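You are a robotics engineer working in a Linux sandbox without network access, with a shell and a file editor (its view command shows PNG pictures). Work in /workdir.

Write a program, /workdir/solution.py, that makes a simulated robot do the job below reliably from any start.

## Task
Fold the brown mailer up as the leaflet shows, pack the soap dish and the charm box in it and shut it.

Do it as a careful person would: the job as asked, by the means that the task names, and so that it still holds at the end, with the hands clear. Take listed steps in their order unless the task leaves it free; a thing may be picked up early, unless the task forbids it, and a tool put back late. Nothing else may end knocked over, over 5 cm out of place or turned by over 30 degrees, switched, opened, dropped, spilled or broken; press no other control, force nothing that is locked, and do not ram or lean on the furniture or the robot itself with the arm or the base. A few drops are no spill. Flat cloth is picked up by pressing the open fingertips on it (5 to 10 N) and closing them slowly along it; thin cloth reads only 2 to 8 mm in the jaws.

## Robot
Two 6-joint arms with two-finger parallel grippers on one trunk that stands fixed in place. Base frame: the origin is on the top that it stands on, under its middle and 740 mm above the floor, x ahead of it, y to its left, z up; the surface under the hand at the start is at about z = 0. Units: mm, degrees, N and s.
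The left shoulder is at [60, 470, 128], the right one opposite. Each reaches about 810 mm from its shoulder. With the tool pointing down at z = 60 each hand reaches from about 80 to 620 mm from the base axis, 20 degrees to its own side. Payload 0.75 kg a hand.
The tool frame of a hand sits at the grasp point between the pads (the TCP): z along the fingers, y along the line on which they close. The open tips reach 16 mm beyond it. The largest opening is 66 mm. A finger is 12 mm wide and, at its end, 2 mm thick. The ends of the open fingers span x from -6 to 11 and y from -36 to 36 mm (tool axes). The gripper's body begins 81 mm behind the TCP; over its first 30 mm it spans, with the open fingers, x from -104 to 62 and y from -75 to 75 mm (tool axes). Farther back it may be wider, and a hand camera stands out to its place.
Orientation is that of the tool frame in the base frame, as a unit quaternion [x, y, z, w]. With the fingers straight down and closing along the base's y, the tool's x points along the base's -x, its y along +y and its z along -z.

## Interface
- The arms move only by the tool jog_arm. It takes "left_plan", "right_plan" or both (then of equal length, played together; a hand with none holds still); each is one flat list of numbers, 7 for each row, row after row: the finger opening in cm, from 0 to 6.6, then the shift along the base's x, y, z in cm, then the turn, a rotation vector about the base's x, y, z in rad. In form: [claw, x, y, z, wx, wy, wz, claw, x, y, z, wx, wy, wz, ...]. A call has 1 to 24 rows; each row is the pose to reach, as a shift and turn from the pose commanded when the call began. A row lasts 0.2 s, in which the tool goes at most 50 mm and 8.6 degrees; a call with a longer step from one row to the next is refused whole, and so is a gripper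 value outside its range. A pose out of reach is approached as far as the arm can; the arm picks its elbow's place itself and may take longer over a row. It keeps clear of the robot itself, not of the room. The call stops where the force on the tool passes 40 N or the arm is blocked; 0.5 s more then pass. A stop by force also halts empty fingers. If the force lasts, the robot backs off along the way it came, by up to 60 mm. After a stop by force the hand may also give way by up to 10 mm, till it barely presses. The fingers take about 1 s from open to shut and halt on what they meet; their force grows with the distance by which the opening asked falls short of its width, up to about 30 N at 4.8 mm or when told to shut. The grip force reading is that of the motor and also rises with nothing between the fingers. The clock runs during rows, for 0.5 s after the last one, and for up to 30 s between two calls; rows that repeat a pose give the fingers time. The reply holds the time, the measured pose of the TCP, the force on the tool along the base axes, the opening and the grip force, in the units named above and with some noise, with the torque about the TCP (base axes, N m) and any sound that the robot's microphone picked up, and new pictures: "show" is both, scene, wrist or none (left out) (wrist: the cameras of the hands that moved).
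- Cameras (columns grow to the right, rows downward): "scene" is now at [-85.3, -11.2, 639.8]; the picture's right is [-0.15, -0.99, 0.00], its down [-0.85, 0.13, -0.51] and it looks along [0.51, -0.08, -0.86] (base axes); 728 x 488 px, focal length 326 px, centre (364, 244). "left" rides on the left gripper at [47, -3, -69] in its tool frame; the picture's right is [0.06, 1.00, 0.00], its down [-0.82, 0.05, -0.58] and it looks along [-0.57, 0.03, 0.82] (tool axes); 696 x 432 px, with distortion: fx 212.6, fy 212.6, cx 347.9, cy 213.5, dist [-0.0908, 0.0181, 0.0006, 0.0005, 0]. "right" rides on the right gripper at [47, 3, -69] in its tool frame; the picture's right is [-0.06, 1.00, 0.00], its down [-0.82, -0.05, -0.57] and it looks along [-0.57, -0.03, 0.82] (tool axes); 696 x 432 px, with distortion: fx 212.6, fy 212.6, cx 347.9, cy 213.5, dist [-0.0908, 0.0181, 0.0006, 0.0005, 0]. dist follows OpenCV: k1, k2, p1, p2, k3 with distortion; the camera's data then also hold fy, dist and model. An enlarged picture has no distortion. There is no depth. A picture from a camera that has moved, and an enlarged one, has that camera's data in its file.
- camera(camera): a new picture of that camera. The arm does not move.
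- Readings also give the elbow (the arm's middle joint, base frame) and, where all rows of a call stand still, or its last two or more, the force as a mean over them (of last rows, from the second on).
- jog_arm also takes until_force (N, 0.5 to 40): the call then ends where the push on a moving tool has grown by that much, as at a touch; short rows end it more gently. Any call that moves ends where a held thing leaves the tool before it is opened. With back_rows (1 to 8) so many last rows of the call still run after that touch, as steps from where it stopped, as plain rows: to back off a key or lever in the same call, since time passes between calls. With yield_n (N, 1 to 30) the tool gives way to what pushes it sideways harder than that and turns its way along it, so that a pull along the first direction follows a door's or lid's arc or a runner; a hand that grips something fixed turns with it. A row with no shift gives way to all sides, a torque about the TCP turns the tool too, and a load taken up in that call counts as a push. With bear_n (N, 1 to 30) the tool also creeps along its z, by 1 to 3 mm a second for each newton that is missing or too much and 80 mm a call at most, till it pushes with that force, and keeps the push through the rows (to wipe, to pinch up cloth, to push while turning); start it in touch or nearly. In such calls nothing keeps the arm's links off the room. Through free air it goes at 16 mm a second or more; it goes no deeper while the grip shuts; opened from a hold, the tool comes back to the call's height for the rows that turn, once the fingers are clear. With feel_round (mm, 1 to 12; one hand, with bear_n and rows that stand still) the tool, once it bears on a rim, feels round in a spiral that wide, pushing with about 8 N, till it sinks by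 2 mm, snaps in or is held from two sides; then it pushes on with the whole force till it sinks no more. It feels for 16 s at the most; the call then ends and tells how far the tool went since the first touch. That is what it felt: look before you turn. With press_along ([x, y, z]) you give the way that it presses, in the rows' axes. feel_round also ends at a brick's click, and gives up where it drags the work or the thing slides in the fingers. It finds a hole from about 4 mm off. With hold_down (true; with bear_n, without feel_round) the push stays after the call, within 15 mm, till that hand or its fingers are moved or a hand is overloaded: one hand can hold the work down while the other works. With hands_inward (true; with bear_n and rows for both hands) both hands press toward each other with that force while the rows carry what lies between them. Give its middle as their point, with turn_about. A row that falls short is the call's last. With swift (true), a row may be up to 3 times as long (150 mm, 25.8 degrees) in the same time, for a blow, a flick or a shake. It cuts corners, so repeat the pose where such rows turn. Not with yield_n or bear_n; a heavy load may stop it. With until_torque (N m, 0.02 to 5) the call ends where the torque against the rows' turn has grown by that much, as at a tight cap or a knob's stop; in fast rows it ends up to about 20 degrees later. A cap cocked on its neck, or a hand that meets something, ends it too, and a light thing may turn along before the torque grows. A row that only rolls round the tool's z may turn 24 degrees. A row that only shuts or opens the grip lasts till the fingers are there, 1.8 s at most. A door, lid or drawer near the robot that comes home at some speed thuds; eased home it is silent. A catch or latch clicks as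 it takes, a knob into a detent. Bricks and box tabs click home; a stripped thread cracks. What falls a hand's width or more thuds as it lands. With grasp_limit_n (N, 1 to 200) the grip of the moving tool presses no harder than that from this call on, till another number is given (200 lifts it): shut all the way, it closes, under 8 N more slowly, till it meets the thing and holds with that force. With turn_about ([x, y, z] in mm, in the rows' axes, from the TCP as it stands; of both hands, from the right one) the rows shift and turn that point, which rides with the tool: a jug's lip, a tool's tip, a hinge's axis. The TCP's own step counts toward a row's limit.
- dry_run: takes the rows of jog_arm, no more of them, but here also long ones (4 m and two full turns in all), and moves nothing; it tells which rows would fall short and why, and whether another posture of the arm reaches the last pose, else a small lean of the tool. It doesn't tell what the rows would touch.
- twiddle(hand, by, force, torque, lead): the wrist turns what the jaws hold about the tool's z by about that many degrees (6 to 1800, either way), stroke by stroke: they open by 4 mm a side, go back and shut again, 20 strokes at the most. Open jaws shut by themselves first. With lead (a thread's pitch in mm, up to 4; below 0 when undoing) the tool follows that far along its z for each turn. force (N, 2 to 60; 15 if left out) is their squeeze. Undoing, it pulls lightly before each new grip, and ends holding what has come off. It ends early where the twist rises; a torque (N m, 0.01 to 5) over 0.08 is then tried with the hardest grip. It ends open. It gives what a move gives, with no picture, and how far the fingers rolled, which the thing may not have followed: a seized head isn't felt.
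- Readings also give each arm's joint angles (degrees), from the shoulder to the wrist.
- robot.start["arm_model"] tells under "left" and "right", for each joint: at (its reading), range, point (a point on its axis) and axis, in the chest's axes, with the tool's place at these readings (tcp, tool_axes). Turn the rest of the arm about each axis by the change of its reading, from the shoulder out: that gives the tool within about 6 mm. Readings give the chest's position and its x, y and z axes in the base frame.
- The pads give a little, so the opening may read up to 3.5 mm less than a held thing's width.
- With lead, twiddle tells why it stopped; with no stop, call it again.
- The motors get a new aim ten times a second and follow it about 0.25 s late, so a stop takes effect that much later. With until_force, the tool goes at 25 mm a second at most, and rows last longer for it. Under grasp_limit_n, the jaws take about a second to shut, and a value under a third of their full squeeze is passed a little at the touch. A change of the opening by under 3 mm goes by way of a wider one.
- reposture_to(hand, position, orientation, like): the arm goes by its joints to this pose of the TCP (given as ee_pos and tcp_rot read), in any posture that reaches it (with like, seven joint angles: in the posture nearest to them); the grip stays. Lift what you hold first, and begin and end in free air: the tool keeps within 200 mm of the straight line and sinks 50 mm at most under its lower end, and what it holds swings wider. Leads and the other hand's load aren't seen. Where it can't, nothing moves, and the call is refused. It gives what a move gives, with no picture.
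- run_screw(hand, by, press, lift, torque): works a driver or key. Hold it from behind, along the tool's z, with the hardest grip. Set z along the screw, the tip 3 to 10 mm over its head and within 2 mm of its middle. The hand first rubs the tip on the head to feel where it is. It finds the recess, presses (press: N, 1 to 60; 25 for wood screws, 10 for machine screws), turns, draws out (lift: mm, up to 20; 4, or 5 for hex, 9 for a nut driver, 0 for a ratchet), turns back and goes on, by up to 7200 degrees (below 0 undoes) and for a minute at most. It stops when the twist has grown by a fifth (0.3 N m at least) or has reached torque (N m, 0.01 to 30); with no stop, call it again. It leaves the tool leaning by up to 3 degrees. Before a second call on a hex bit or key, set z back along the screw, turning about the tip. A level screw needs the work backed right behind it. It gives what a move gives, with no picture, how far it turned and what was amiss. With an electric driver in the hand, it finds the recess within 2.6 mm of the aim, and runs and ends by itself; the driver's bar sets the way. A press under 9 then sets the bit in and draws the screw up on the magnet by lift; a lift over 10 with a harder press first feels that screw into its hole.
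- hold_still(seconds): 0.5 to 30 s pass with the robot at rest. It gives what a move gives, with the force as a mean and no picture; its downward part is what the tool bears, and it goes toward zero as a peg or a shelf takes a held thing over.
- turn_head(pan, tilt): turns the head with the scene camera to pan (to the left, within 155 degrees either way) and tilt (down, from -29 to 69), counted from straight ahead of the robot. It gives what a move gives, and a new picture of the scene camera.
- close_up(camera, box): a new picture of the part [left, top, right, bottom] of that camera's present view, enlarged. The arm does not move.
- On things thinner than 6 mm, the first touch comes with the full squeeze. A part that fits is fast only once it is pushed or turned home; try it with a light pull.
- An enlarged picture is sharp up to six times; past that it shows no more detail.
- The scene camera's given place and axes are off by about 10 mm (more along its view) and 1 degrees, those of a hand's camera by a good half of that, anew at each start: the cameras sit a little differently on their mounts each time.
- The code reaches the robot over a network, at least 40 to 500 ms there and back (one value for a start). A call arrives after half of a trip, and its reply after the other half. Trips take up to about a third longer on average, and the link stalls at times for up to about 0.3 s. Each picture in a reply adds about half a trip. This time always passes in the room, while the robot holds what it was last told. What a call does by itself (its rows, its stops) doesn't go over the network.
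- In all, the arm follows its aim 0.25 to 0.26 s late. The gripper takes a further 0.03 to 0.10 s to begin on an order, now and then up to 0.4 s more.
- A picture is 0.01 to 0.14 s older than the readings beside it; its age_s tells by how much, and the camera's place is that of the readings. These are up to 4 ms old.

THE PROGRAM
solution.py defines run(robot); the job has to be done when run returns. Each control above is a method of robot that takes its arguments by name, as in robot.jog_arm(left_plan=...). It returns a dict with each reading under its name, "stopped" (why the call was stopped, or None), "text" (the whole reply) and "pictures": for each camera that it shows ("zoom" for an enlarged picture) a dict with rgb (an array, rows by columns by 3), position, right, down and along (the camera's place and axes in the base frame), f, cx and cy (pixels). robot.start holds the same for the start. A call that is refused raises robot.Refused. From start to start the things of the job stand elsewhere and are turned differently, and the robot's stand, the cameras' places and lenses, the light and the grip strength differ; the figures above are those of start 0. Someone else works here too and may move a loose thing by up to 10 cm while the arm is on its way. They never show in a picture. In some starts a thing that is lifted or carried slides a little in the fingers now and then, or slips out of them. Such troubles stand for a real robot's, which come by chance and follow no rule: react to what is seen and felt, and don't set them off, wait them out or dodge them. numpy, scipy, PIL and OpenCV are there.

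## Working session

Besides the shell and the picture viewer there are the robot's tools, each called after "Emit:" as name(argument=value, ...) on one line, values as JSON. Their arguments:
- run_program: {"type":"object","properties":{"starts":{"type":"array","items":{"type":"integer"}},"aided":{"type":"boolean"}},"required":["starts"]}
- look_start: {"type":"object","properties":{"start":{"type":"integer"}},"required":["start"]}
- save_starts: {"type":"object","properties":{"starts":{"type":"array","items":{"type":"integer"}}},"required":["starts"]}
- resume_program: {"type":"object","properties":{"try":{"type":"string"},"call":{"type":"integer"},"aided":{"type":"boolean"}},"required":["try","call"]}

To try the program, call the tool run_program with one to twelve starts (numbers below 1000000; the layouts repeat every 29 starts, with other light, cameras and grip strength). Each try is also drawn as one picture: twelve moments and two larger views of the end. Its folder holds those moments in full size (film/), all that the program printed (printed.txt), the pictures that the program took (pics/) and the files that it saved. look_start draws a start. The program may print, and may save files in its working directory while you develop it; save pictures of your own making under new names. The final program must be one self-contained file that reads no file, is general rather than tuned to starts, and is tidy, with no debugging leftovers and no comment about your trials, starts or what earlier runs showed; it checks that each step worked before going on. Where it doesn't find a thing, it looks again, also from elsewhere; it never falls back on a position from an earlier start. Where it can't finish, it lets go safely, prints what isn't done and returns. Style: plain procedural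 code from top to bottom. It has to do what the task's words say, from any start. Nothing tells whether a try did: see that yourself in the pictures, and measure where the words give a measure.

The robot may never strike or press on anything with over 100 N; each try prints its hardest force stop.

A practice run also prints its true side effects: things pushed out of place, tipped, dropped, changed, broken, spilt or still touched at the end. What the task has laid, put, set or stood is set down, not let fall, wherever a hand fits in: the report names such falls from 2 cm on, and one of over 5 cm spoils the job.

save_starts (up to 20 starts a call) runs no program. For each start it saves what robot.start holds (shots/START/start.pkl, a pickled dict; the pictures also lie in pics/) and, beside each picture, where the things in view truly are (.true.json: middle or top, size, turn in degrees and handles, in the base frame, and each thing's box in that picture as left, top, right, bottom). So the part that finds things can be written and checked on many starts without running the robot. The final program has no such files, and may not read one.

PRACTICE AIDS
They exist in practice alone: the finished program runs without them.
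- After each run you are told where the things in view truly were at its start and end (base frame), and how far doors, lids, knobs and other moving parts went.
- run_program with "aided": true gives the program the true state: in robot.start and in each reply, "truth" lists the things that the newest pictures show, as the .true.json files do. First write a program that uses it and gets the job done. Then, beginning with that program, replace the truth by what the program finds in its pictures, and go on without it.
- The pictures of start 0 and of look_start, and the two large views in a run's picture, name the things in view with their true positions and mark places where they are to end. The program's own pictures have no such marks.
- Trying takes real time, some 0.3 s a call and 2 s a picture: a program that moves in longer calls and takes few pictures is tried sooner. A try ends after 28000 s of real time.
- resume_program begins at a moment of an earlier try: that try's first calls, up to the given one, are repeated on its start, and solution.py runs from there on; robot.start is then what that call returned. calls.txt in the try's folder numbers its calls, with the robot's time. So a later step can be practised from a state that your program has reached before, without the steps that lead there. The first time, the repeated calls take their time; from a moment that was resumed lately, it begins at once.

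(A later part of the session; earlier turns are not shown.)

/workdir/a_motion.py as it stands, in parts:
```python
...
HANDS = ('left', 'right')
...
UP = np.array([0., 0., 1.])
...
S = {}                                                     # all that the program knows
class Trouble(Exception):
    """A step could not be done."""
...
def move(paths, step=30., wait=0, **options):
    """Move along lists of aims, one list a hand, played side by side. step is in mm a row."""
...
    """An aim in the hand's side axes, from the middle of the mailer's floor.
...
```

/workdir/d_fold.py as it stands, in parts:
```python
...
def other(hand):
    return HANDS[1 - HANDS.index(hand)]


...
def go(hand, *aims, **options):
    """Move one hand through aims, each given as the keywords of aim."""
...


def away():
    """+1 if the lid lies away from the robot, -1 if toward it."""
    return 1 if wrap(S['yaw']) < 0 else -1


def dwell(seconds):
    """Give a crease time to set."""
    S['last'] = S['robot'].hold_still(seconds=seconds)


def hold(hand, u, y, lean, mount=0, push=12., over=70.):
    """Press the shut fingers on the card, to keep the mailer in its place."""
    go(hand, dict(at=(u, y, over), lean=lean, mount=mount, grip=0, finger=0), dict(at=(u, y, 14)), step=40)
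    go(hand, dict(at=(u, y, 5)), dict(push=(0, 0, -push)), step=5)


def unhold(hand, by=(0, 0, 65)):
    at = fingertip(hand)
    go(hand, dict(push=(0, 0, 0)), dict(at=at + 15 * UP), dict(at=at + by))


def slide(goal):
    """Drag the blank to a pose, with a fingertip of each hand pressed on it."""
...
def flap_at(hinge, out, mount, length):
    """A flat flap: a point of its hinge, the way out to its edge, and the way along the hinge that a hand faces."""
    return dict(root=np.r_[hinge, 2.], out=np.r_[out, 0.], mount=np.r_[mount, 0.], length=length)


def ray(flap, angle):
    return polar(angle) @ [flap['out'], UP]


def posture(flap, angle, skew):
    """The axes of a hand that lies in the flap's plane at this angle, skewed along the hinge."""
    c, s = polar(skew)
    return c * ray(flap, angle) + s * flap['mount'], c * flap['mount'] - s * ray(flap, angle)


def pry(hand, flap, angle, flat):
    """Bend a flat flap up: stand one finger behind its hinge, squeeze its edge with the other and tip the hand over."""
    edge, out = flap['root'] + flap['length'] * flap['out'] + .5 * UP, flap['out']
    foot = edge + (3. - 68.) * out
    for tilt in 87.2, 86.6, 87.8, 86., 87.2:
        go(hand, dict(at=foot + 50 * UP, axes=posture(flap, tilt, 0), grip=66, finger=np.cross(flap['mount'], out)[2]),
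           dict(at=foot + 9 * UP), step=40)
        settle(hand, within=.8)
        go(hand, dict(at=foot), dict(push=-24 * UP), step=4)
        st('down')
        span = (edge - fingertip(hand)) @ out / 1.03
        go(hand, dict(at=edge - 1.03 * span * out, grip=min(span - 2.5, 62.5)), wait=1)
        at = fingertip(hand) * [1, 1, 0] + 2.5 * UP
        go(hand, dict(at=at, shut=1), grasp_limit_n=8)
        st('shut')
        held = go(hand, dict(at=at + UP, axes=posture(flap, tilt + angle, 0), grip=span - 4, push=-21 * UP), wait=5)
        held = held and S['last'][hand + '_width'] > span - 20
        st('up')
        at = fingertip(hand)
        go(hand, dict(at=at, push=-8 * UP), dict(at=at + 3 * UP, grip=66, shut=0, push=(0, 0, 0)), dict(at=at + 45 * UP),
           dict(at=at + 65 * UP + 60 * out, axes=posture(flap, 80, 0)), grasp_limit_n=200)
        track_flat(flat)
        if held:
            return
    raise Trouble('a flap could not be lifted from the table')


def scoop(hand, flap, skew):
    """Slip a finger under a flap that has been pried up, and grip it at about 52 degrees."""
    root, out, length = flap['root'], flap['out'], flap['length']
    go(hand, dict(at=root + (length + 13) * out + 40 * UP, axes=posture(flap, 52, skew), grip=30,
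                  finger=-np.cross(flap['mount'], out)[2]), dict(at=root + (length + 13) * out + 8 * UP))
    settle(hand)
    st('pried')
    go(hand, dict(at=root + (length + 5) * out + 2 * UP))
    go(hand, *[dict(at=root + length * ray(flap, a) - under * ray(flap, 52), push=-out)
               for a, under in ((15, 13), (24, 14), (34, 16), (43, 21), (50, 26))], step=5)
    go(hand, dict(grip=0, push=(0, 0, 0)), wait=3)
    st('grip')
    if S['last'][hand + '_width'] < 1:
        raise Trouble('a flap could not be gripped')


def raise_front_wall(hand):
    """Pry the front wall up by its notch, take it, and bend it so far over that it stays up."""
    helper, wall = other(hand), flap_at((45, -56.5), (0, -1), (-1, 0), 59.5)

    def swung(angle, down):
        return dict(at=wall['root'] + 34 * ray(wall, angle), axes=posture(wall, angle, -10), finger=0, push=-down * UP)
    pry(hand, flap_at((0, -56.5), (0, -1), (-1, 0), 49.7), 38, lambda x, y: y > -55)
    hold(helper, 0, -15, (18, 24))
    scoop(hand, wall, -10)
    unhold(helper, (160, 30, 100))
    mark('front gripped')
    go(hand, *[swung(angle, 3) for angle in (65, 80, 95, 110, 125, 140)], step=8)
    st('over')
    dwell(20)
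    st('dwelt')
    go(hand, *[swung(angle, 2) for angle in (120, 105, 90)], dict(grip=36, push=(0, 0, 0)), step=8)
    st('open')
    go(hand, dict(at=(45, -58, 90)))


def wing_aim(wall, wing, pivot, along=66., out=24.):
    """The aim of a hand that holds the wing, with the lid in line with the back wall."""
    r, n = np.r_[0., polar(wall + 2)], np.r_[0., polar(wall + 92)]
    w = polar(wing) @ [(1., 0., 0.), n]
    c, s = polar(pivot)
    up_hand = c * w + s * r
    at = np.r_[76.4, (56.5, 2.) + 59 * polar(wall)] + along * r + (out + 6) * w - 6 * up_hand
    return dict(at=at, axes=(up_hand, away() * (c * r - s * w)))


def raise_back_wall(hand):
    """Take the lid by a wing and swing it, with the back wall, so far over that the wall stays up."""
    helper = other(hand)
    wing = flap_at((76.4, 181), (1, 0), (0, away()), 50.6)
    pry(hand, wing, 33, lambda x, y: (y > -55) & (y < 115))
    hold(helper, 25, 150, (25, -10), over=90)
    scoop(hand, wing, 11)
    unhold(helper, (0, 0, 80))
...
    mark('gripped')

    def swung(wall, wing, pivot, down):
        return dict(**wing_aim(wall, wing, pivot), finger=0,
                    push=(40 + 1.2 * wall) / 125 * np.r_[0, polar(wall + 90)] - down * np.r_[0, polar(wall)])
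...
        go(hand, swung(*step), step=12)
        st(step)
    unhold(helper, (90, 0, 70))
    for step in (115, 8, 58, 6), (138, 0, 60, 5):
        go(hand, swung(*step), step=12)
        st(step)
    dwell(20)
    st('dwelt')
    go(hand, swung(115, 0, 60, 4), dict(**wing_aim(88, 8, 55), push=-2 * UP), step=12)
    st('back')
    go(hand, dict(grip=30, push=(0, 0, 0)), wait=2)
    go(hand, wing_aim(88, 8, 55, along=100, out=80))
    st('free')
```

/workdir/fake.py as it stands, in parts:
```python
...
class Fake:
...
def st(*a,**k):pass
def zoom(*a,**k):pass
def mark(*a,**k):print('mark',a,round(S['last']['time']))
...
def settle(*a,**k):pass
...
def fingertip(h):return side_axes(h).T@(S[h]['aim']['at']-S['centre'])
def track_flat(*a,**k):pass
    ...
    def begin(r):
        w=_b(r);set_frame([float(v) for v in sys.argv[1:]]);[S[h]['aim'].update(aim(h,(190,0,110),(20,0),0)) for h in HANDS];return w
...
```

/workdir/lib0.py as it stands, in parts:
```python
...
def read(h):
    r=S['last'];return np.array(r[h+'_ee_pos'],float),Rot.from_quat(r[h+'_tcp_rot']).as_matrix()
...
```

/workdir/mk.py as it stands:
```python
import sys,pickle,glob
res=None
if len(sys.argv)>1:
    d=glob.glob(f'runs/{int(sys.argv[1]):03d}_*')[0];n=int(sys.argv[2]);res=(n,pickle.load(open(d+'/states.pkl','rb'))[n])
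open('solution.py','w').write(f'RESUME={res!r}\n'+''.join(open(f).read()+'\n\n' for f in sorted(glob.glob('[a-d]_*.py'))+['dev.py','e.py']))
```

Emit:
resume_program(try="046_start16", call=28, aided=true)

```text
start 16: the program crashed; ended at 129 s after 44 calls; force stops 0; side effects: none; picture: runs/055_start16/film.png
truly, at the start (base frame, mm): brown mailer middle [215.0, -18.0, 2.0], turned 88.0 degrees; soap dish middle [146.0, 312.0, 9.0], turned -58.0 degrees; brown mailer inside top [211.0, -18.0, 3.0], turned 88.0 degrees; charm box middle [223.0, -353.0, 9.0], turned 34.0 degrees; brown mailer right front ear middle [303.0, 89.0, 2.0], turned to -0.0 degrees (shut 90.0, open 0.0); brown mailer right outer wall middle [219.0, 100.0, 2.0], turned to -0.0 degrees (shut 90.0, open 0.0); brown mailer right wall top middle [219.0, 132.0, 2.0], turned to 0.0 degrees (shut 90.0, open 0.0); brown mailer right inner wall middle [220.0, 165.0, 2.0], turned to 0.0 degrees (shut 90.0, open 0.0); brown mailer front wall middle [301.0, -21.0, 2.0], turned to 0.0 degrees (shut 90.0, open 0.0); brown mailer left front ear middle [296.0, -131.0, 2.0], turned to -0.0 degrees (shut 90.0, open 0.0); brown mailer right back ear middle [134.0, 94.0, 2.0], turned to 0.0 degrees (shut 90.0, open 0.0); brown mailer left wall top middle [211.0, -169.0, 2.0], turned to 0.0 degrees (shut 90.0, open 0.0); brown mailer left outer wall middle [212.0, -136.0, 2.0], turned to -0.0 degrees (shut 90.0, open 0.0); brown mailer left inner wall middle [210.0, -201.0, 2.0], turned to 0.0 degrees (shut 90.0, open 0.0); brown mailer back wall middle [129.0, -16.0, 2.0], turned to -0.0 degrees (shut 90.0, open 0.0); brown mailer left back ear middle [127.0, -126.0, 2.0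], turned to 0.0 degrees (shut 90.0, open 0.0)
truly, at the end (base frame, mm): brown mailer middle [269.0, 28.0, 2.0], turned 105.0 degrees; soap dish middle [146.0, 312.0, 9.0], turned -58.0 degrees; brown mailer inside top [265.0, 27.0, 3.0], turned 105.0 degrees; charm box middle [223.0, -353.0, 9.0], turned 34.0 degrees; brown mailer front wall middle [351.0, 51.0, 7.0], turned to 11.3 degrees (shut 90.0, open 0.0); brown mailer left front ear middle [379.0, -55.0, 7.0], turned to 0.2 degrees (shut 90.0, open 0.0); brown mailer left back ear middle [217.0, -100.0, 2.0], turned to 0.2 degrees (shut 90.0, open 0.0); brown mailer left lid wing middle [130.0, -113.0, 2.0], turned to 0.1 degrees (shut 90.0, open 0.0); brown mailer right front ear middle [321.0, 156.0, 7.0], turned to 0.1 degrees (shut 90.0, open 0.0); brown mailer left outer wall middle [301.0, -86.0, 2.0], turned to 0.5 degrees (shut 90.0, open 0.0); brown mailer left inner wall middle [318.0, -148.0, 3.0], turned to -0.0 degrees (shut 90.0, open 0.0); brown mailer left wall top middle [309.0, -117.0, 2.0], turned to 0.4 degrees (shut 90.0, open 0.0); brown mailer right outer wall middle [238.0, 142.0, 2.0], turned to 0.4 degrees (shut 90.0, open 0.0); brown mailer lid middle [105.0, -17.0, 2.0], turned to 0.0 degrees (shut 90.0, open 0.0); brown mailer back wall middle [186.0, 5.0, 2.0], turned to -0.5 degrees (shut 90.0, open 0.0); brown mailer right wall top middle [229.0, 173.0, 2.0], turned to 0.2 degrees (shut 90.0, open 0.0)
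truly, parts that move: brown mailer right front ear turns from 90 (shut) to 0 (open) degrees: -0 at the start, -0 to 0.1 on the way, 0.1 at the end; brown mailer right outer wall turns from 90 (shut) to 0 (open) degrees: -0 at the start, -0 to 0.8 on the way, 0.4 at the end; brown mailer right wall top turns from 90 (shut) to 0 (open) degrees: 0 at the start, 0 to 0.3 on the way, 0.2 at the end; brown mailer right inner wall turns from 90 (shut) to 0 (open) degrees: 0 at the start, 0 to 0 on the way, -0 at the end; brown mailer front wall turns from 90 (shut) to 0 (open) degrees: 0 at the start, 0 to 17.3 on the way, 11.3 at the end; brown mailer left front ear turns from 90 (shut) to 0 (open) degrees: -0 at the start, -0 to 0.2 on the way, 0.2 at the end; brown mailer right back ear turns from 90 (shut) to 0 (open) degrees: 0 at the start, 0 to 0.2 on the way, 0.2 at the end; brown mailer left wall top turns from 90 (shut) to 0 (open) degrees: 0 at the start, 0 to 0.6 on the way, 0.4 at the end
  down l[  1.4 -42.4   2.2] F[ 3  3 30]w66  [(229, -1, 2, 90.0, 0)]
  shut l[  1.4 -43.5   2.2] F[-3 -1 23]w64  [(230, -1, 2, 90.0, 0)]
  up l[  3.4 -47.5   3.3] F[-1  5 10]w18  [(233, 0, 2, 90.0, 0)]
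   track [234.5   0.7  90.2] [6.3 0.8 0.6] 598 633
  down l[  1.1 -42.4   2.3] F[ 4  2 30]w65  [(236, 0, 2, 90.0, 0)]
  shut l[  0.9 -44.1   2.4] F[ 1  0 21]w63  [(236, 0, 2, 91.0, 0)]
  up l[  1.2 -45.9   3. ] F[ 0  2 13]w36 fw=17 [(237, 0, 2, 91.0, 0)]
   track [239.5   1.5  91.1] [5.  0.8 1. ] 585 618
  down l[  0.4 -43.6   3.6] F[ 1  2 26]w65 fw=5 [(240, 2, 7, 93.0, 5)]
  shut l[  0.2 -67.3   2.6] F[-2 -2 20]w42 fw=4 [(240, 2, 6, 93.0, 4)]
  up l[  8.1 -69.6   3.5] F[-2 -1  5]w0 fw=5 [(237, 9, 5, 94.0, 4)]
   track [250.   14.4  94.1] [10.5 12.9  3. ] 424 432
   WARN left ['jump'] [-55.  47.  46.  -6.  89.  36.] at [ -5.4 -79.8  60.5]
  down l[  0.4 -45.    5. ] F[ 3  3 26]w65 fw=5 [(249, 14, 7, 98.0, 5)]
  shut l[ -0.2 -67.6   3.9] F[ 2  2 21]w43 fw=5 [(249, 14, 7, 98.0, 5)]
  up l[  6.2 -72.1   3.5] F[-2  0  3]w0 bw=-2 fw=5 [(246, 19, 5, 99.0, 3)]
   track [250.1  14.1  95.5] [ 0.1 -0.3  1.3] 50 288
  down l[ -0.3 -42.    4. ] F[ 2  3 32]w65 fw=4 [(260, 16, 6, 105.0, 4)]
  shut l[ -0.2 -68.4   2.7] F[-2 -2 20]w39 fw=3 [(260, 16, 5, 105.0, 3)]
  up l[  7.1 -69.    3.5] F[-2  0  7]w0 fw=7 [(253, 23, 2, 105.0, 1)]
   track [252.   22.3  99.4] [1.9 8.2 3.9] 86 306
Traceback (most recent call last):
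  File "solution.py", line 795, in run
    raise_front_wall('left')
    ~~~~~~~~~~~~~~~~^^^^^^^^
  File "solution.py", line 694, in raise_front_wall
    pry(hand, flap_at((0, -56.5), (0, -1), (-1, 0), 49.7), 38, lambda x, y: y > -55)
    ~~~^^^^^^^^^^^^^^^^^^^^^^^^^^^^^^^^^^^^^^^^^^^^^^^^^^^^^^^^^^^^^^^^^^^^^^^^^^^^^
  File "solution.py", line 669, in pry
    raise Trouble('a flap could not be lifted from the table')
<run_path>.Trouble: a flap could not be lifted from the table
```

```bash
cd /workdir; python3 - <<'E'
s=open('d_fold.py').read()
a=s.index('def pry(');b=s.index('def scoop(')
s=s[:a]+'''def pry(hand, flap, skew, under=0., angle=38., press=5.):
    """Press a finger's pad on the edge of a flat flap and carry the edge along its arc. False if it got away.

    under: how far the finger can reach below the flap, where that juts out over the table's edge."""
    root, out, radius = flap['root'] - (.5 + under) * UP, flap['out'], flap['length'] + .5
    before, down = root + (radius + 7) * out, UP * (under == 0)
    go(hand, dict(at=before + 50 * UP, axes=posture(flap, 82, skew), grip=40, finger=-np.cross(flap['mount'], out)[2]),
       dict(at=before + 10 * down), step=40)
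    settle(hand)
    go(hand, dict(at=before, push=-4 * down), dict(at=root + radius * out, push=-3 * down),
       dict(push=-press * out - 2 * down), step=4)
    st('edge')
    radius = np.clip((fingertip(hand) - root) @ out, radius - 3, radius + 3)
    go(hand, *[dict(at=root + radius * ray(flap, a), push=.5 * ray(flap, a + 90) - press * ray(flap, a))
               for a in np.linspace(0, angle, 5)[1:]], step=3)
    st('arc')
    return (fingertip(hand) - root) @ ray(flap, angle) > radius - 4


'''+s[b:]
s=s.replace('''    go(hand, dict(at=root + (length + 5) * out + 2 * UP))
''','''    go(hand, dict(at=root + (length + 7) * out, push=-2 * UP))
''').replace("((15, 13), (24, 14), (34, 16), (43, 21), (50, 26))","((12, 10), (22, 12), (34, 16), (43, 21), (50, 26))")
a=s.index('def raise_front_wall(');b=s.index('def wing_aim(')
s=s[:a]+'''def raise_front_wall(hand, under):
    """Lift the front wall by its edge, take it, and bend it so far over that it stays up."""
    helper, wall = other(hand), flap_at((48, -56.5), (0, -1), (-1, 0), 59.5)

    def swung(angle, down):
        return dict(at=wall['root'] + 34 * ray(wall, angle), axes=posture(wall, angle, -12), finger=0, push=-down * UP)
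    hold(helper, 30, -15, (18, 24), push=18)
    print(pry(hand, wall, -12, under, press=3.5))
    go(hand, *[dict(at=wall['root'] + 59.5 * ray(wall, a) - deep * ray(wall, 82) + 2 * ray(wall, -8), push=1.5 * ray(wall, a + 90))
               for a, deep in ((52, 14), (66, 20), (80, 25))], step=6)
    st('stood')
    go(hand, dict(grip=0, push=(0, 0, 0)), wait=3)
    st('grip')
    if S['last'][hand + '_width'] < 1:
        raise Trouble('a flap could not be gripped')
    unhold(helper, (140, 30, 100))
    mark('front gripped')
    go(hand, *[swung(angle, 3) for angle in (95, 110, 125, 140)], step=8)
    st('over')
    dwell(20)
    st('dwelt')
    go(hand, *[swung(angle, 2) for angle in (120, 105, 90)], dict(grip=36, push=(0, 0, 0)), step=8)
    st('open')
    go(hand, dict(at=(48, -58, 90)))


'''+s[b:]
s=s.replace('''    pry(hand, wing, 33, lambda x, y: (y > -55) & (y < 115))
    hold(helper, 25, 150, (25, -10), over=90)
''','''    hold(helper, 25, 150, (25, -10), over=90)
    print(pry(hand, wing, 10))
    go(hand, dict(at=wing['root'] + 61 * ray(wing, 38), push=(0, 0, 0)))
''')
open('d_fold.py','w').write(s)
E
cat > e.py <<'E'
def run(robot):
    robot=begin(robot)
    raise_front_wall('left',9)
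    move({h:[aim(h,(190,20,120),(20,0),0,0,0)] for h in HANDS})
    track_flat(lambda x,y:y>-55,40)
    st('done');mark('front wall')
    slide(np.array([323.,0,90]))
    raise_back_wall('left')
    move({h:[aim(h,(220,0,130),(20,0),0,0,0)] for h in HANDS})
    st('done',1);zoom((0,30,60),300);mark('back wall')
E
python3 mk.py 36 46; python3 fake.py
```

```text
True
mark ('front gripped',) 81
mark ('front wall',) 91
True
mark ('gripped',) 124
mark ('back wall',) 153
time 153.20000000000007
```

```bash
cd /workdir && ls && cat a_motion.py && cat d_fold.py
```

```text
a_motion.py
b_vision.py
c_find.py
d_fold.py
dev.py
e.py
fake.py
fit1.py
fit2.py
fit3.py
last.sh
lib.py
lib0.py
m.py
mk.py
pics
rect0.py
runs
shots
solution.py
start0
t1.py
t2.py
t3.py
t4.py
t5.py
t6.py
t7.py
t8.py
t9.py
v
import numpy as np
import cv2
from scipy.ndimage import map_coordinates
from scipy.spatial import cKDTree
from scipy.spatial.transform import Rotation

HANDS = ('left', 'right')
SHOULDER = {'left': np.array([60., 470., 128.]), 'right': np.array([60., -470., 128.])}
STIFFNESS = np.array([43., 265., 227., 78., 37., 10.4])    # of the joints, N m/rad
SAG = np.array([0., .43, .45, 0., .1, 0.])                 # of the joints under their own weight, degrees
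STICK = np.array([.28, .48, .48, .12, .15, .33])           # how far friction keeps them behind, degrees
DOWN = np.diag([-1., 1., -1.])
UP = np.array([0., 0., 1.])
TIP = np.array([2.5, 0., 16.])                             # from the TCP to the middle of the fingertips
SPREAD = np.array([0., .515, 0.])                          # from there to a fingertip, for each mm of opening
S = {}                                                     # all that the program knows


class Trouble(Exception):
    """A step could not be done."""


# ---------------------------------------------------------------- arm model

def turn(x=0., y=0., z=0.):
    """Rotation matrix of a rotation vector in degrees."""
    return Rotation.from_rotvec(np.radians([x, y, z])).as_matrix()


def wrap(angle):
    return (angle + 180.) % 360. - 180.


def inverse(hand, p, R):
    """Joint angles that put the TCP at p, R."""
    w = p - 199.8 * R[:, 2] - SHOULDER[hand]
    r, d, upper = np.hypot(w[0], w[1]), np.linalg.norm(w), np.hypot(59.55, 300.)
    crank = np.arctan2(59.55, 300.)
    elbow = np.arccos(np.clip((d * d - upper ** 2 - 9e4) / (600. * upper), -1, 1)) + crank
    lift = np.arctan2(r, w[2]) - np.arccos(np.clip((upper ** 2 + d * d - 9e4) / (2 * upper * d), -1, 1)) - crank
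    q = np.degrees([np.arctan2(w[1], w[0]), lift, elbow])
    Q = (turn(z=q[0]) @ turn(y=q[1] + q[2])).T @ R
    wrist = [np.arctan2(Q[1, 2], Q[0, 2]), np.arccos(np.clip(Q[2, 2], -1, 1)), np.arctan2(Q[2, 1], -Q[2, 0])]
    return np.r_[q, np.degrees(wrist)]


def forward(hand, q):
    """Place and axes of the TCP, and the Jacobian there (m, rad)."""
    waist = turn(z=q[0])
    upper = waist @ turn(y=q[1])
    fore = upper @ turn(y=q[2])
    rolled = fore @ turn(z=q[3])
    R = rolled @ turn(y=q[4]) @ turn(z=q[5])
    shoulder = SHOULDER[hand]
    elbow = shoulder + upper @ [59.55, 0., 300.]
    wrist = elbow + 300. * fore[:, 2]
    p = wrist + 199.8 * R[:, 2]
    axes = np.array([waist[:, 2], waist[:, 1], waist[:, 1], fore[:, 2], rolled[:, 1], R[:, 2]])
    points = np.array([shoulder, shoulder, elbow, wrist, wrist, wrist])
    return p, R, np.vstack([np.cross(axes, p - points).T / 1000., axes.T])


def joints(hand):
    """Joint angles as the motors read them."""
    r = S['last']
    return inverse(hand, np.array(r[hand + '_ee_pos']), Rotation.from_quat(r[hand + '_tcp_rot']).as_matrix())


def true_pose(hand, q, errors):
    """Where the tool truly is. errors: of the six joints, of the shoulder's place, and of the camera's seat."""
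    p, R, _ = forward(hand, q + errors[:6])
    return p + errors[6:9], R


def reading(hand):
    return true_pose(hand, joints(hand), S[hand]['errors'])


def axes_of(aim):
    """Tool axes of an aim: rolled about the vertical, then swung away from it."""
    return turn(*aim['swing']) @ turn(z=aim['roll']) @ DOWN


def lever(aim):
    """From the TCP to the fingertip that the aim is about."""
    return axes_of(aim) @ (TIP + SPREAD * aim['finger'] * aim['grip'])


def swing_and_roll(R, guess):
    """The swing and the roll, nearest to a guess, that give these tool axes."""
    axis = np.cross([0., 0., -1.], R[:, 2])
    swing = np.degrees(axis / max(np.linalg.norm(axis), 1e-9) * np.arccos(np.clip(-R[2, 2], -1, 1)))
    flat = turn(*-swing) @ R @ DOWN
    return swing, guess + wrap(np.degrees(np.arctan2(flat[1, 0], flat[0, 0])) - guess)


def adopt(hand):
    """Take the measured pose as the aim."""
    (p, R), q, arm = reading(hand), joints(hand), S[hand]
    swing, roll = swing_and_roll(R, q[0] - q[5] - q[3] * np.cos(np.radians(q[4])))
    grip = arm['aim']['grip'] if 'aim' in arm else min(66., S['last'][hand + '_width'])
    arm.update(aim=dict(at=p + R @ TIP, swing=swing, roll=roll, grip=grip, finger=0, push=np.zeros(3), shut=0), q=q)


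def resync(hand):
    """After a stop, the robot holds the measured pose."""
    adopt(hand)
    S[hand].update(way=np.zeros(6), sent=forward(hand, joints(hand) - S[hand]['sag'])[:2])


def joints_for(hand, aim):
    errors = S[hand]['errors']
    return inverse(hand, aim['at'] - lever(aim) - errors[6:9], axes_of(aim)) - errors[:6]


def command(hand, aim):
    """The pose to command so that the soft, sticky joints come to the aim and push as asked."""
    arm, q = S[hand], joints_for(hand, aim)
    arm['way'] = np.clip(arm['way'] + wrap(q - arm['q']) / .15, -1, 1)
    arm['q'] = q
    torque = forward(hand, q)[2].T @ np.r_[aim['push'], np.cross(lever(aim) / 1000., aim['push'])]
    return forward(hand, q - arm['sag'] + STICK * arm['way'] + np.degrees(torque / STIFFNESS))[:2]


def send(rows, **options):
    """Play rows of (place, axes, opening) for both hands. False if a call was stopped."""
    for first in range(0, len(rows['left']), 24):
        plans = {}
        for hand in HANDS:
            p0, R0 = S[hand]['sent']
            plans[hand + '_plan'] = [float(v) for p, R, grip in rows[hand][first:first + 24] for v in
                                     (grip / 10, *(p - p0) / 10, *Rotation.from_matrix(R @ R0.T).as_rotvec())]
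        S['last'] = S['robot'].jog_arm(**plans, **options)
        if S['last']['stopped'] or 'short' in S['last']['text']:
            extra(S['last'])
            for hand in HANDS:
                resync(hand)
            return False
        for hand in HANDS:
            S[hand]['sent'] = rows[hand][first:first + 24][-1][:2]
    return True


def move(paths, step=30., wait=0, **options):
    """Move along lists of aims, one list a hand, played side by side. step is in mm a row."""
    rows = {hand: [] for hand in HANDS}
    for k in range(max(len(path) for path in paths.values())):
        legs, count = {}, 1
        for hand in HANDS:
            old = dict(S[hand]['aim'])
            new = {**old, **(paths[hand][k] if k < len(paths.get(hand, ())) else {})}
            shift = lever({**old, 'finger': new['finger']}) - lever(old)
            old.update(at=old['at'] + shift, finger=new['finger'])
            if k >= len(paths.get(hand, ())) or 'at' not in paths[hand][k]:
                new['at'] = old['at']
            angle = np.linalg.norm(new['swing'] - old['swing']) + abs(new['roll'] - old['roll'])
            count = max(count, np.linalg.norm(new['at'] - old['at']) / step, angle / 6.,
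                        np.linalg.norm(new['push'] - old['push']) / 3., abs(new['grip'] - old['grip']) / 12.)
            legs[hand] = old, new
        count = int(np.ceil(count))
        for hand, (old, new) in legs.items():
            for i in range(1, count + 1):
                aim = {key: old[key] + (new[key] - old[key]) * i / count for key in new}
                rows[hand].append((*command(hand, aim), 0. if new['shut'] else aim['grip']))
            S[hand]['aim'] = new
    for hand in HANDS:
        rows[hand] += rows[hand][-1:] * wait
    return send(rows, **options)


def settle(*hands, within=1.2):
    """Bring hands that are in free air closer to their aims, by learning how their joints sag here."""
    for _ in range(2):
        off = [hand for hand in hands if np.linalg.norm(miss(hand)) > within]
        for hand in off:
            arm = S[hand]
            error = np.clip(wrap(joints(hand) - arm['q']), -1.5, 1.5)
            arm['sag'] = arm['sag'] + error
            arm['way'] = np.where(abs(error) > .08, -np.sign(error), arm['way'])
        if off:
            move({hand: [{}] for hand in off}, wait=1)


def miss(hand):
    """From the aim to where the aimed fingertip is."""
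    (p, R), now = reading(hand), S[hand]['aim']
    return p + R @ (TIP + SPREAD * now['finger'] * now['grip']) - now['at']


# ---------------------------------------------------------------- aims in the mailer's frame

def side(hand):
    """+1 for the hand on the mailer's +x side, -1 for the other."""
    return 1 if (turn(z=S['yaw'])[1, 0] > 0) == (hand == 'left') else -1


def side_axes(hand):
    """Columns: outward to this hand's side, toward the lid, up."""
    return turn(z=S['yaw']) * [side(hand), 1, 1]


def aim(hand, at=None, lean=None, mount=None, grip=None, finger=None, push=None, axes=None, shut=None):
    """An aim in the hand's side axes, from the middle of the mailer's floor.

    lean: degrees that the hand leans outward and toward the lid. mount: the way that the tool's -x points,
    0 inward, 90 to the lid, -90 to the front. finger: +1 or -1 to aim with the finger that lies toward the lid
    or the front at mount 0 (inward or outward at mount -90), 0 for the middle. push: the force to exert.
    """
    M, out = side_axes(hand), {}
    handed = side(hand)
    if at is not None:
        out['at'] = S['centre'] + M @ at
    if lean is not None:
        out['swing'] = np.cross([0., 0., 1.], M @ [lean[0], lean[1], 0.])
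    natural = -90. if hand == 'left' else 90.
    if axes is not None:
        z, x = -M @ axes[0], -M @ axes[1]
        out['swing'], out['roll'] = swing_and_roll(np.c_[x, np.cross(z, x), z], natural / 2)
    if mount is not None:
        out['roll'] = natural + wrap(S['yaw'] + 90. + 90. * handed - natural) - handed * mount
    if grip is not None:
        out['grip'] = float(grip)
    if finger is not None:
        out['finger'] = -handed * finger
    if push is not None:
        out['push'] = M @ push
    if shut is not None:
        out['shut'] = shut
    return out


def fingertip(hand):
    """Where the readings put the aimed fingertip, in the hand's side axes."""
    p, R = reading(hand)
    offset = TIP + SPREAD * S[hand]['aim']['finger'] * S['last'][hand + '_width']
    return side_axes(hand).T @ (p + R @ offset - S['centre'])


def force(hand):
    return side_axes(hand).T @ S['last'][hand + '_wrist_force']
# ---------------------------------------------------------------- folding

def other(hand):
    return HANDS[1 - HANDS.index(hand)]


def polar(angle):
    return np.array([np.cos(np.radians(angle)), np.sin(np.radians(angle))])


def go(hand, *aims, **options):
    """Move one hand through aims, each given as the keywords of aim."""
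    return move({hand: [aim(hand, **one) for one in aims]}, **options)


def away():
    """+1 if the lid lies away from the robot, -1 if toward it."""
    return 1 if wrap(S['yaw']) < 0 else -1


def dwell(seconds):
    """Give a crease time to set."""
    S['last'] = S['robot'].hold_still(seconds=seconds)


def hold(hand, u, y, lean, mount=0, push=12., over=70.):
    """Press the shut fingers on the card, to keep the mailer in its place."""
    go(hand, dict(at=(u, y, over), lean=lean, mount=mount, grip=0, finger=0), dict(at=(u, y, 14)), step=40)
    go(hand, dict(at=(u, y, 5)), dict(push=(0, 0, -push)), step=5)


def unhold(hand, by=(0, 0, 65)):
    at = fingertip(hand)
    go(hand, dict(push=(0, 0, 0)), dict(at=at + 15 * UP), dict(at=at + by))


def slide(goal):
    """Drag the blank to a pose, with a fingertip of each hand pressed on it."""
    for _ in range(4):
        start = pose_now()
        change = np.r_[goal[:2] - start[:2], wrap(goal[2] - start[2])]
        if np.hypot(*change[:2]) < 7 and abs(change[2]) < 3:
            return
        move({hand: [aim(hand, (115, 0, 60), (20, 0), 0, 0, 0), aim(hand, (115, 0, 13))] for hand in HANDS}, step=40)
        move({hand: [aim(hand, (115, 0, 4.5), push=(0, 0, -5))] for hand in HANDS}, step=5)
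        st('down')
        paths = {hand: [] for hand in HANDS}
        for part in (.25, .5, .75, 1.):
            set_frame(start + part * change)
            for hand in HANDS:
                one = aim(hand, (115, 0, 4.5), (20, 0), 0)
                one['push'] = np.r_[1.5 * change[:2] / max(np.hypot(*change[:2]), 10), -5.]
                paths[hand].append(one)
        move(paths, step=12)
        st('slid')
        move({hand: [aim(hand, push=(0, 0, 0)), aim(hand, (125, 0, 30)), aim(hand, (190, 40, 110))] for hand in HANDS})
        track_flat(within=60)


def flap_at(hinge, out, mount, length):
    """A flat flap: a point of its hinge, the way out to its edge, and the way along the hinge that a hand faces."""
    return dict(root=np.r_[hinge, 2.], out=np.r_[out, 0.], mount=np.r_[mount, 0.], length=length)


def ray(flap, angle):
    return polar(angle) @ [flap['out'], UP]


def posture(flap, angle, skew):
    """The axes of a hand that lies in the flap's plane at this angle, skewed along the hinge."""
    c, s = polar(skew)
    return c * ray(flap, angle) + s * flap['mount'], c * flap['mount'] - s * ray(flap, angle)


def pry(hand, flap, skew, under=0., angle=38., press=5.):
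    """Press a finger's pad on the edge of a flat flap and carry the edge along its arc. False if it got away.

    under: how far the finger can reach below the flap, where that juts out over the table's edge."""
    root, out, radius = flap['root'] - (.5 + under) * UP, flap['out'], flap['length'] + .5
    before, down = root + (radius + 7) * out, UP * (under == 0)
    go(hand, dict(at=before + 50 * UP, axes=posture(flap, 82, skew), grip=40, finger=-np.cross(flap['mount'], out)[2]),
       dict(at=before + 10 * down), step=40)
    settle(hand)
    go(hand, dict(at=before, push=-4 * down), dict(at=root + radius * out, push=-3 * down),
       dict(push=-press * out - 2 * down), step=4)
    st('edge')
    radius = np.clip((fingertip(hand) - root) @ out, radius - 3, radius + 3)
    go(hand, *[dict(at=root + radius * ray(flap, a), push=.5 * ray(flap, a + 90) - press * ray(flap, a))
               for a in np.linspace(0, angle, 5)[1:]], step=3)
    st('arc')
    return (fingertip(hand) - root) @ ray(flap, angle) > radius - 4


def scoop(hand, flap, skew):
    """Slip a finger under a flap that has been pried up, and grip it at about 52 degrees."""
    root, out, length = flap['root'], flap['out'], flap['length']
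    go(hand, dict(at=root + (length + 13) * out + 40 * UP, axes=posture(flap, 52, skew), grip=30,
                  finger=-np.cross(flap['mount'], out)[2]), dict(at=root + (length + 13) * out + 8 * UP))
    settle(hand)
    st('pried')
    go(hand, dict(at=root + (length + 7) * out, push=-2 * UP))
    go(hand, *[dict(at=root + length * ray(flap, a) - under * ray(flap, 52), push=-out)
               for a, under in ((12, 10), (22, 12), (34, 16), (43, 21), (50, 26))], step=5)
    go(hand, dict(grip=0, push=(0, 0, 0)), wait=3)
    st('grip')
    if S['last'][hand + '_width'] < 1:
        raise Trouble('a flap could not be gripped')


def raise_front_wall(hand, under):
    """Lift the front wall by its edge, take it, and bend it so far over that it stays up."""
    helper, wall = other(hand), flap_at((48, -56.5), (0, -1), (-1, 0), 59.5)

    def swung(angle, down):
        return dict(at=wall['root'] + 34 * ray(wall, angle), axes=posture(wall, angle, -12), finger=0, push=-down * UP)
    hold(helper, 30, -15, (18, 24), push=18)
    print(pry(hand, wall, -12, under, press=3.5))
    go(hand, *[dict(at=wall['root'] + 59.5 * ray(wall, a) - deep * ray(wall, 82) + 2 * ray(wall, -8), push=1.5 * ray(wall, a + 90))
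               for a, deep in ((52, 14), (66, 20), (80, 25))], step=6)
    st('stood')
    go(hand, dict(grip=0, push=(0, 0, 0)), wait=3)
    st('grip')
    if S['last'][hand + '_width'] < 1:
        raise Trouble('a flap could not be gripped')
    unhold(helper, (140, 30, 100))
    mark('front gripped')
    go(hand, *[swung(angle, 3) for angle in (95, 110, 125, 140)], step=8)
    st('over')
    dwell(20)
    st('dwelt')
    go(hand, *[swung(angle, 2) for angle in (120, 105, 90)], dict(grip=36, push=(0, 0, 0)), step=8)
    st('open')
    go(hand, dict(at=(48, -58, 90)))


def wing_aim(wall, wing, pivot, along=66., out=24.):
    """The aim of a hand that holds the wing, with the lid in line with the back wall."""
    r, n = np.r_[0., polar(wall + 2)], np.r_[0., polar(wall + 92)]
    w = polar(wing) @ [(1., 0., 0.), n]
    c, s = polar(pivot)
    up_hand = c * w + s * r
    at = np.r_[76.4, (56.5, 2.) + 59 * polar(wall)] + along * r + (out + 6) * w - 6 * up_hand
    return dict(at=at, axes=(up_hand, away() * (c * r - s * w)))


def raise_back_wall(hand):
    """Take the lid by a wing and swing it, with the back wall, so far over that the wall stays up."""
    helper = other(hand)
    wing = flap_at((76.4, 181), (1, 0), (0, away()), 50.6)
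    hold(helper, 25, 150, (25, -10), over=90)
    print(pry(hand, wing, 10))
    go(hand, dict(at=wing['root'] + 61 * ray(wing, 38), push=(0, 0, 0)))
    scoop(hand, wing, 11)
    unhold(helper, (0, 0, 80))
    hold(helper, 70, -5, (45, 0), 90 * away(), 14, 80)
    mark('gripped')

    def swung(wall, wing, pivot, down):
        return dict(**wing_aim(wall, wing, pivot), finger=0,
                    push=(40 + 1.2 * wall) / 125 * np.r_[0, polar(wall + 90)] - down * np.r_[0, polar(wall)])
    for step in (15, 50, 8, 0), (35, 45, 25, 0), (60, 36, 42, 0), (80, 25, 50, 2), (97, 15, 55, 8):
        go(hand, swung(*step), step=12)
        st(step)
    unhold(helper, (90, 0, 70))
    for step in (115, 8, 58, 6), (138, 0, 60, 5):
        go(hand, swung(*step), step=12)
        st(step)
    dwell(20)
    st('dwelt')
    go(hand, swung(115, 0, 60, 4), dict(**wing_aim(88, 8, 55), push=-2 * UP), step=12)
    st('back')
    go(hand, dict(grip=30, push=(0, 0, 0)), wait=2)
    go(hand, wing_aim(88, 8, 55, along=100, out=80))
    st('free')
```

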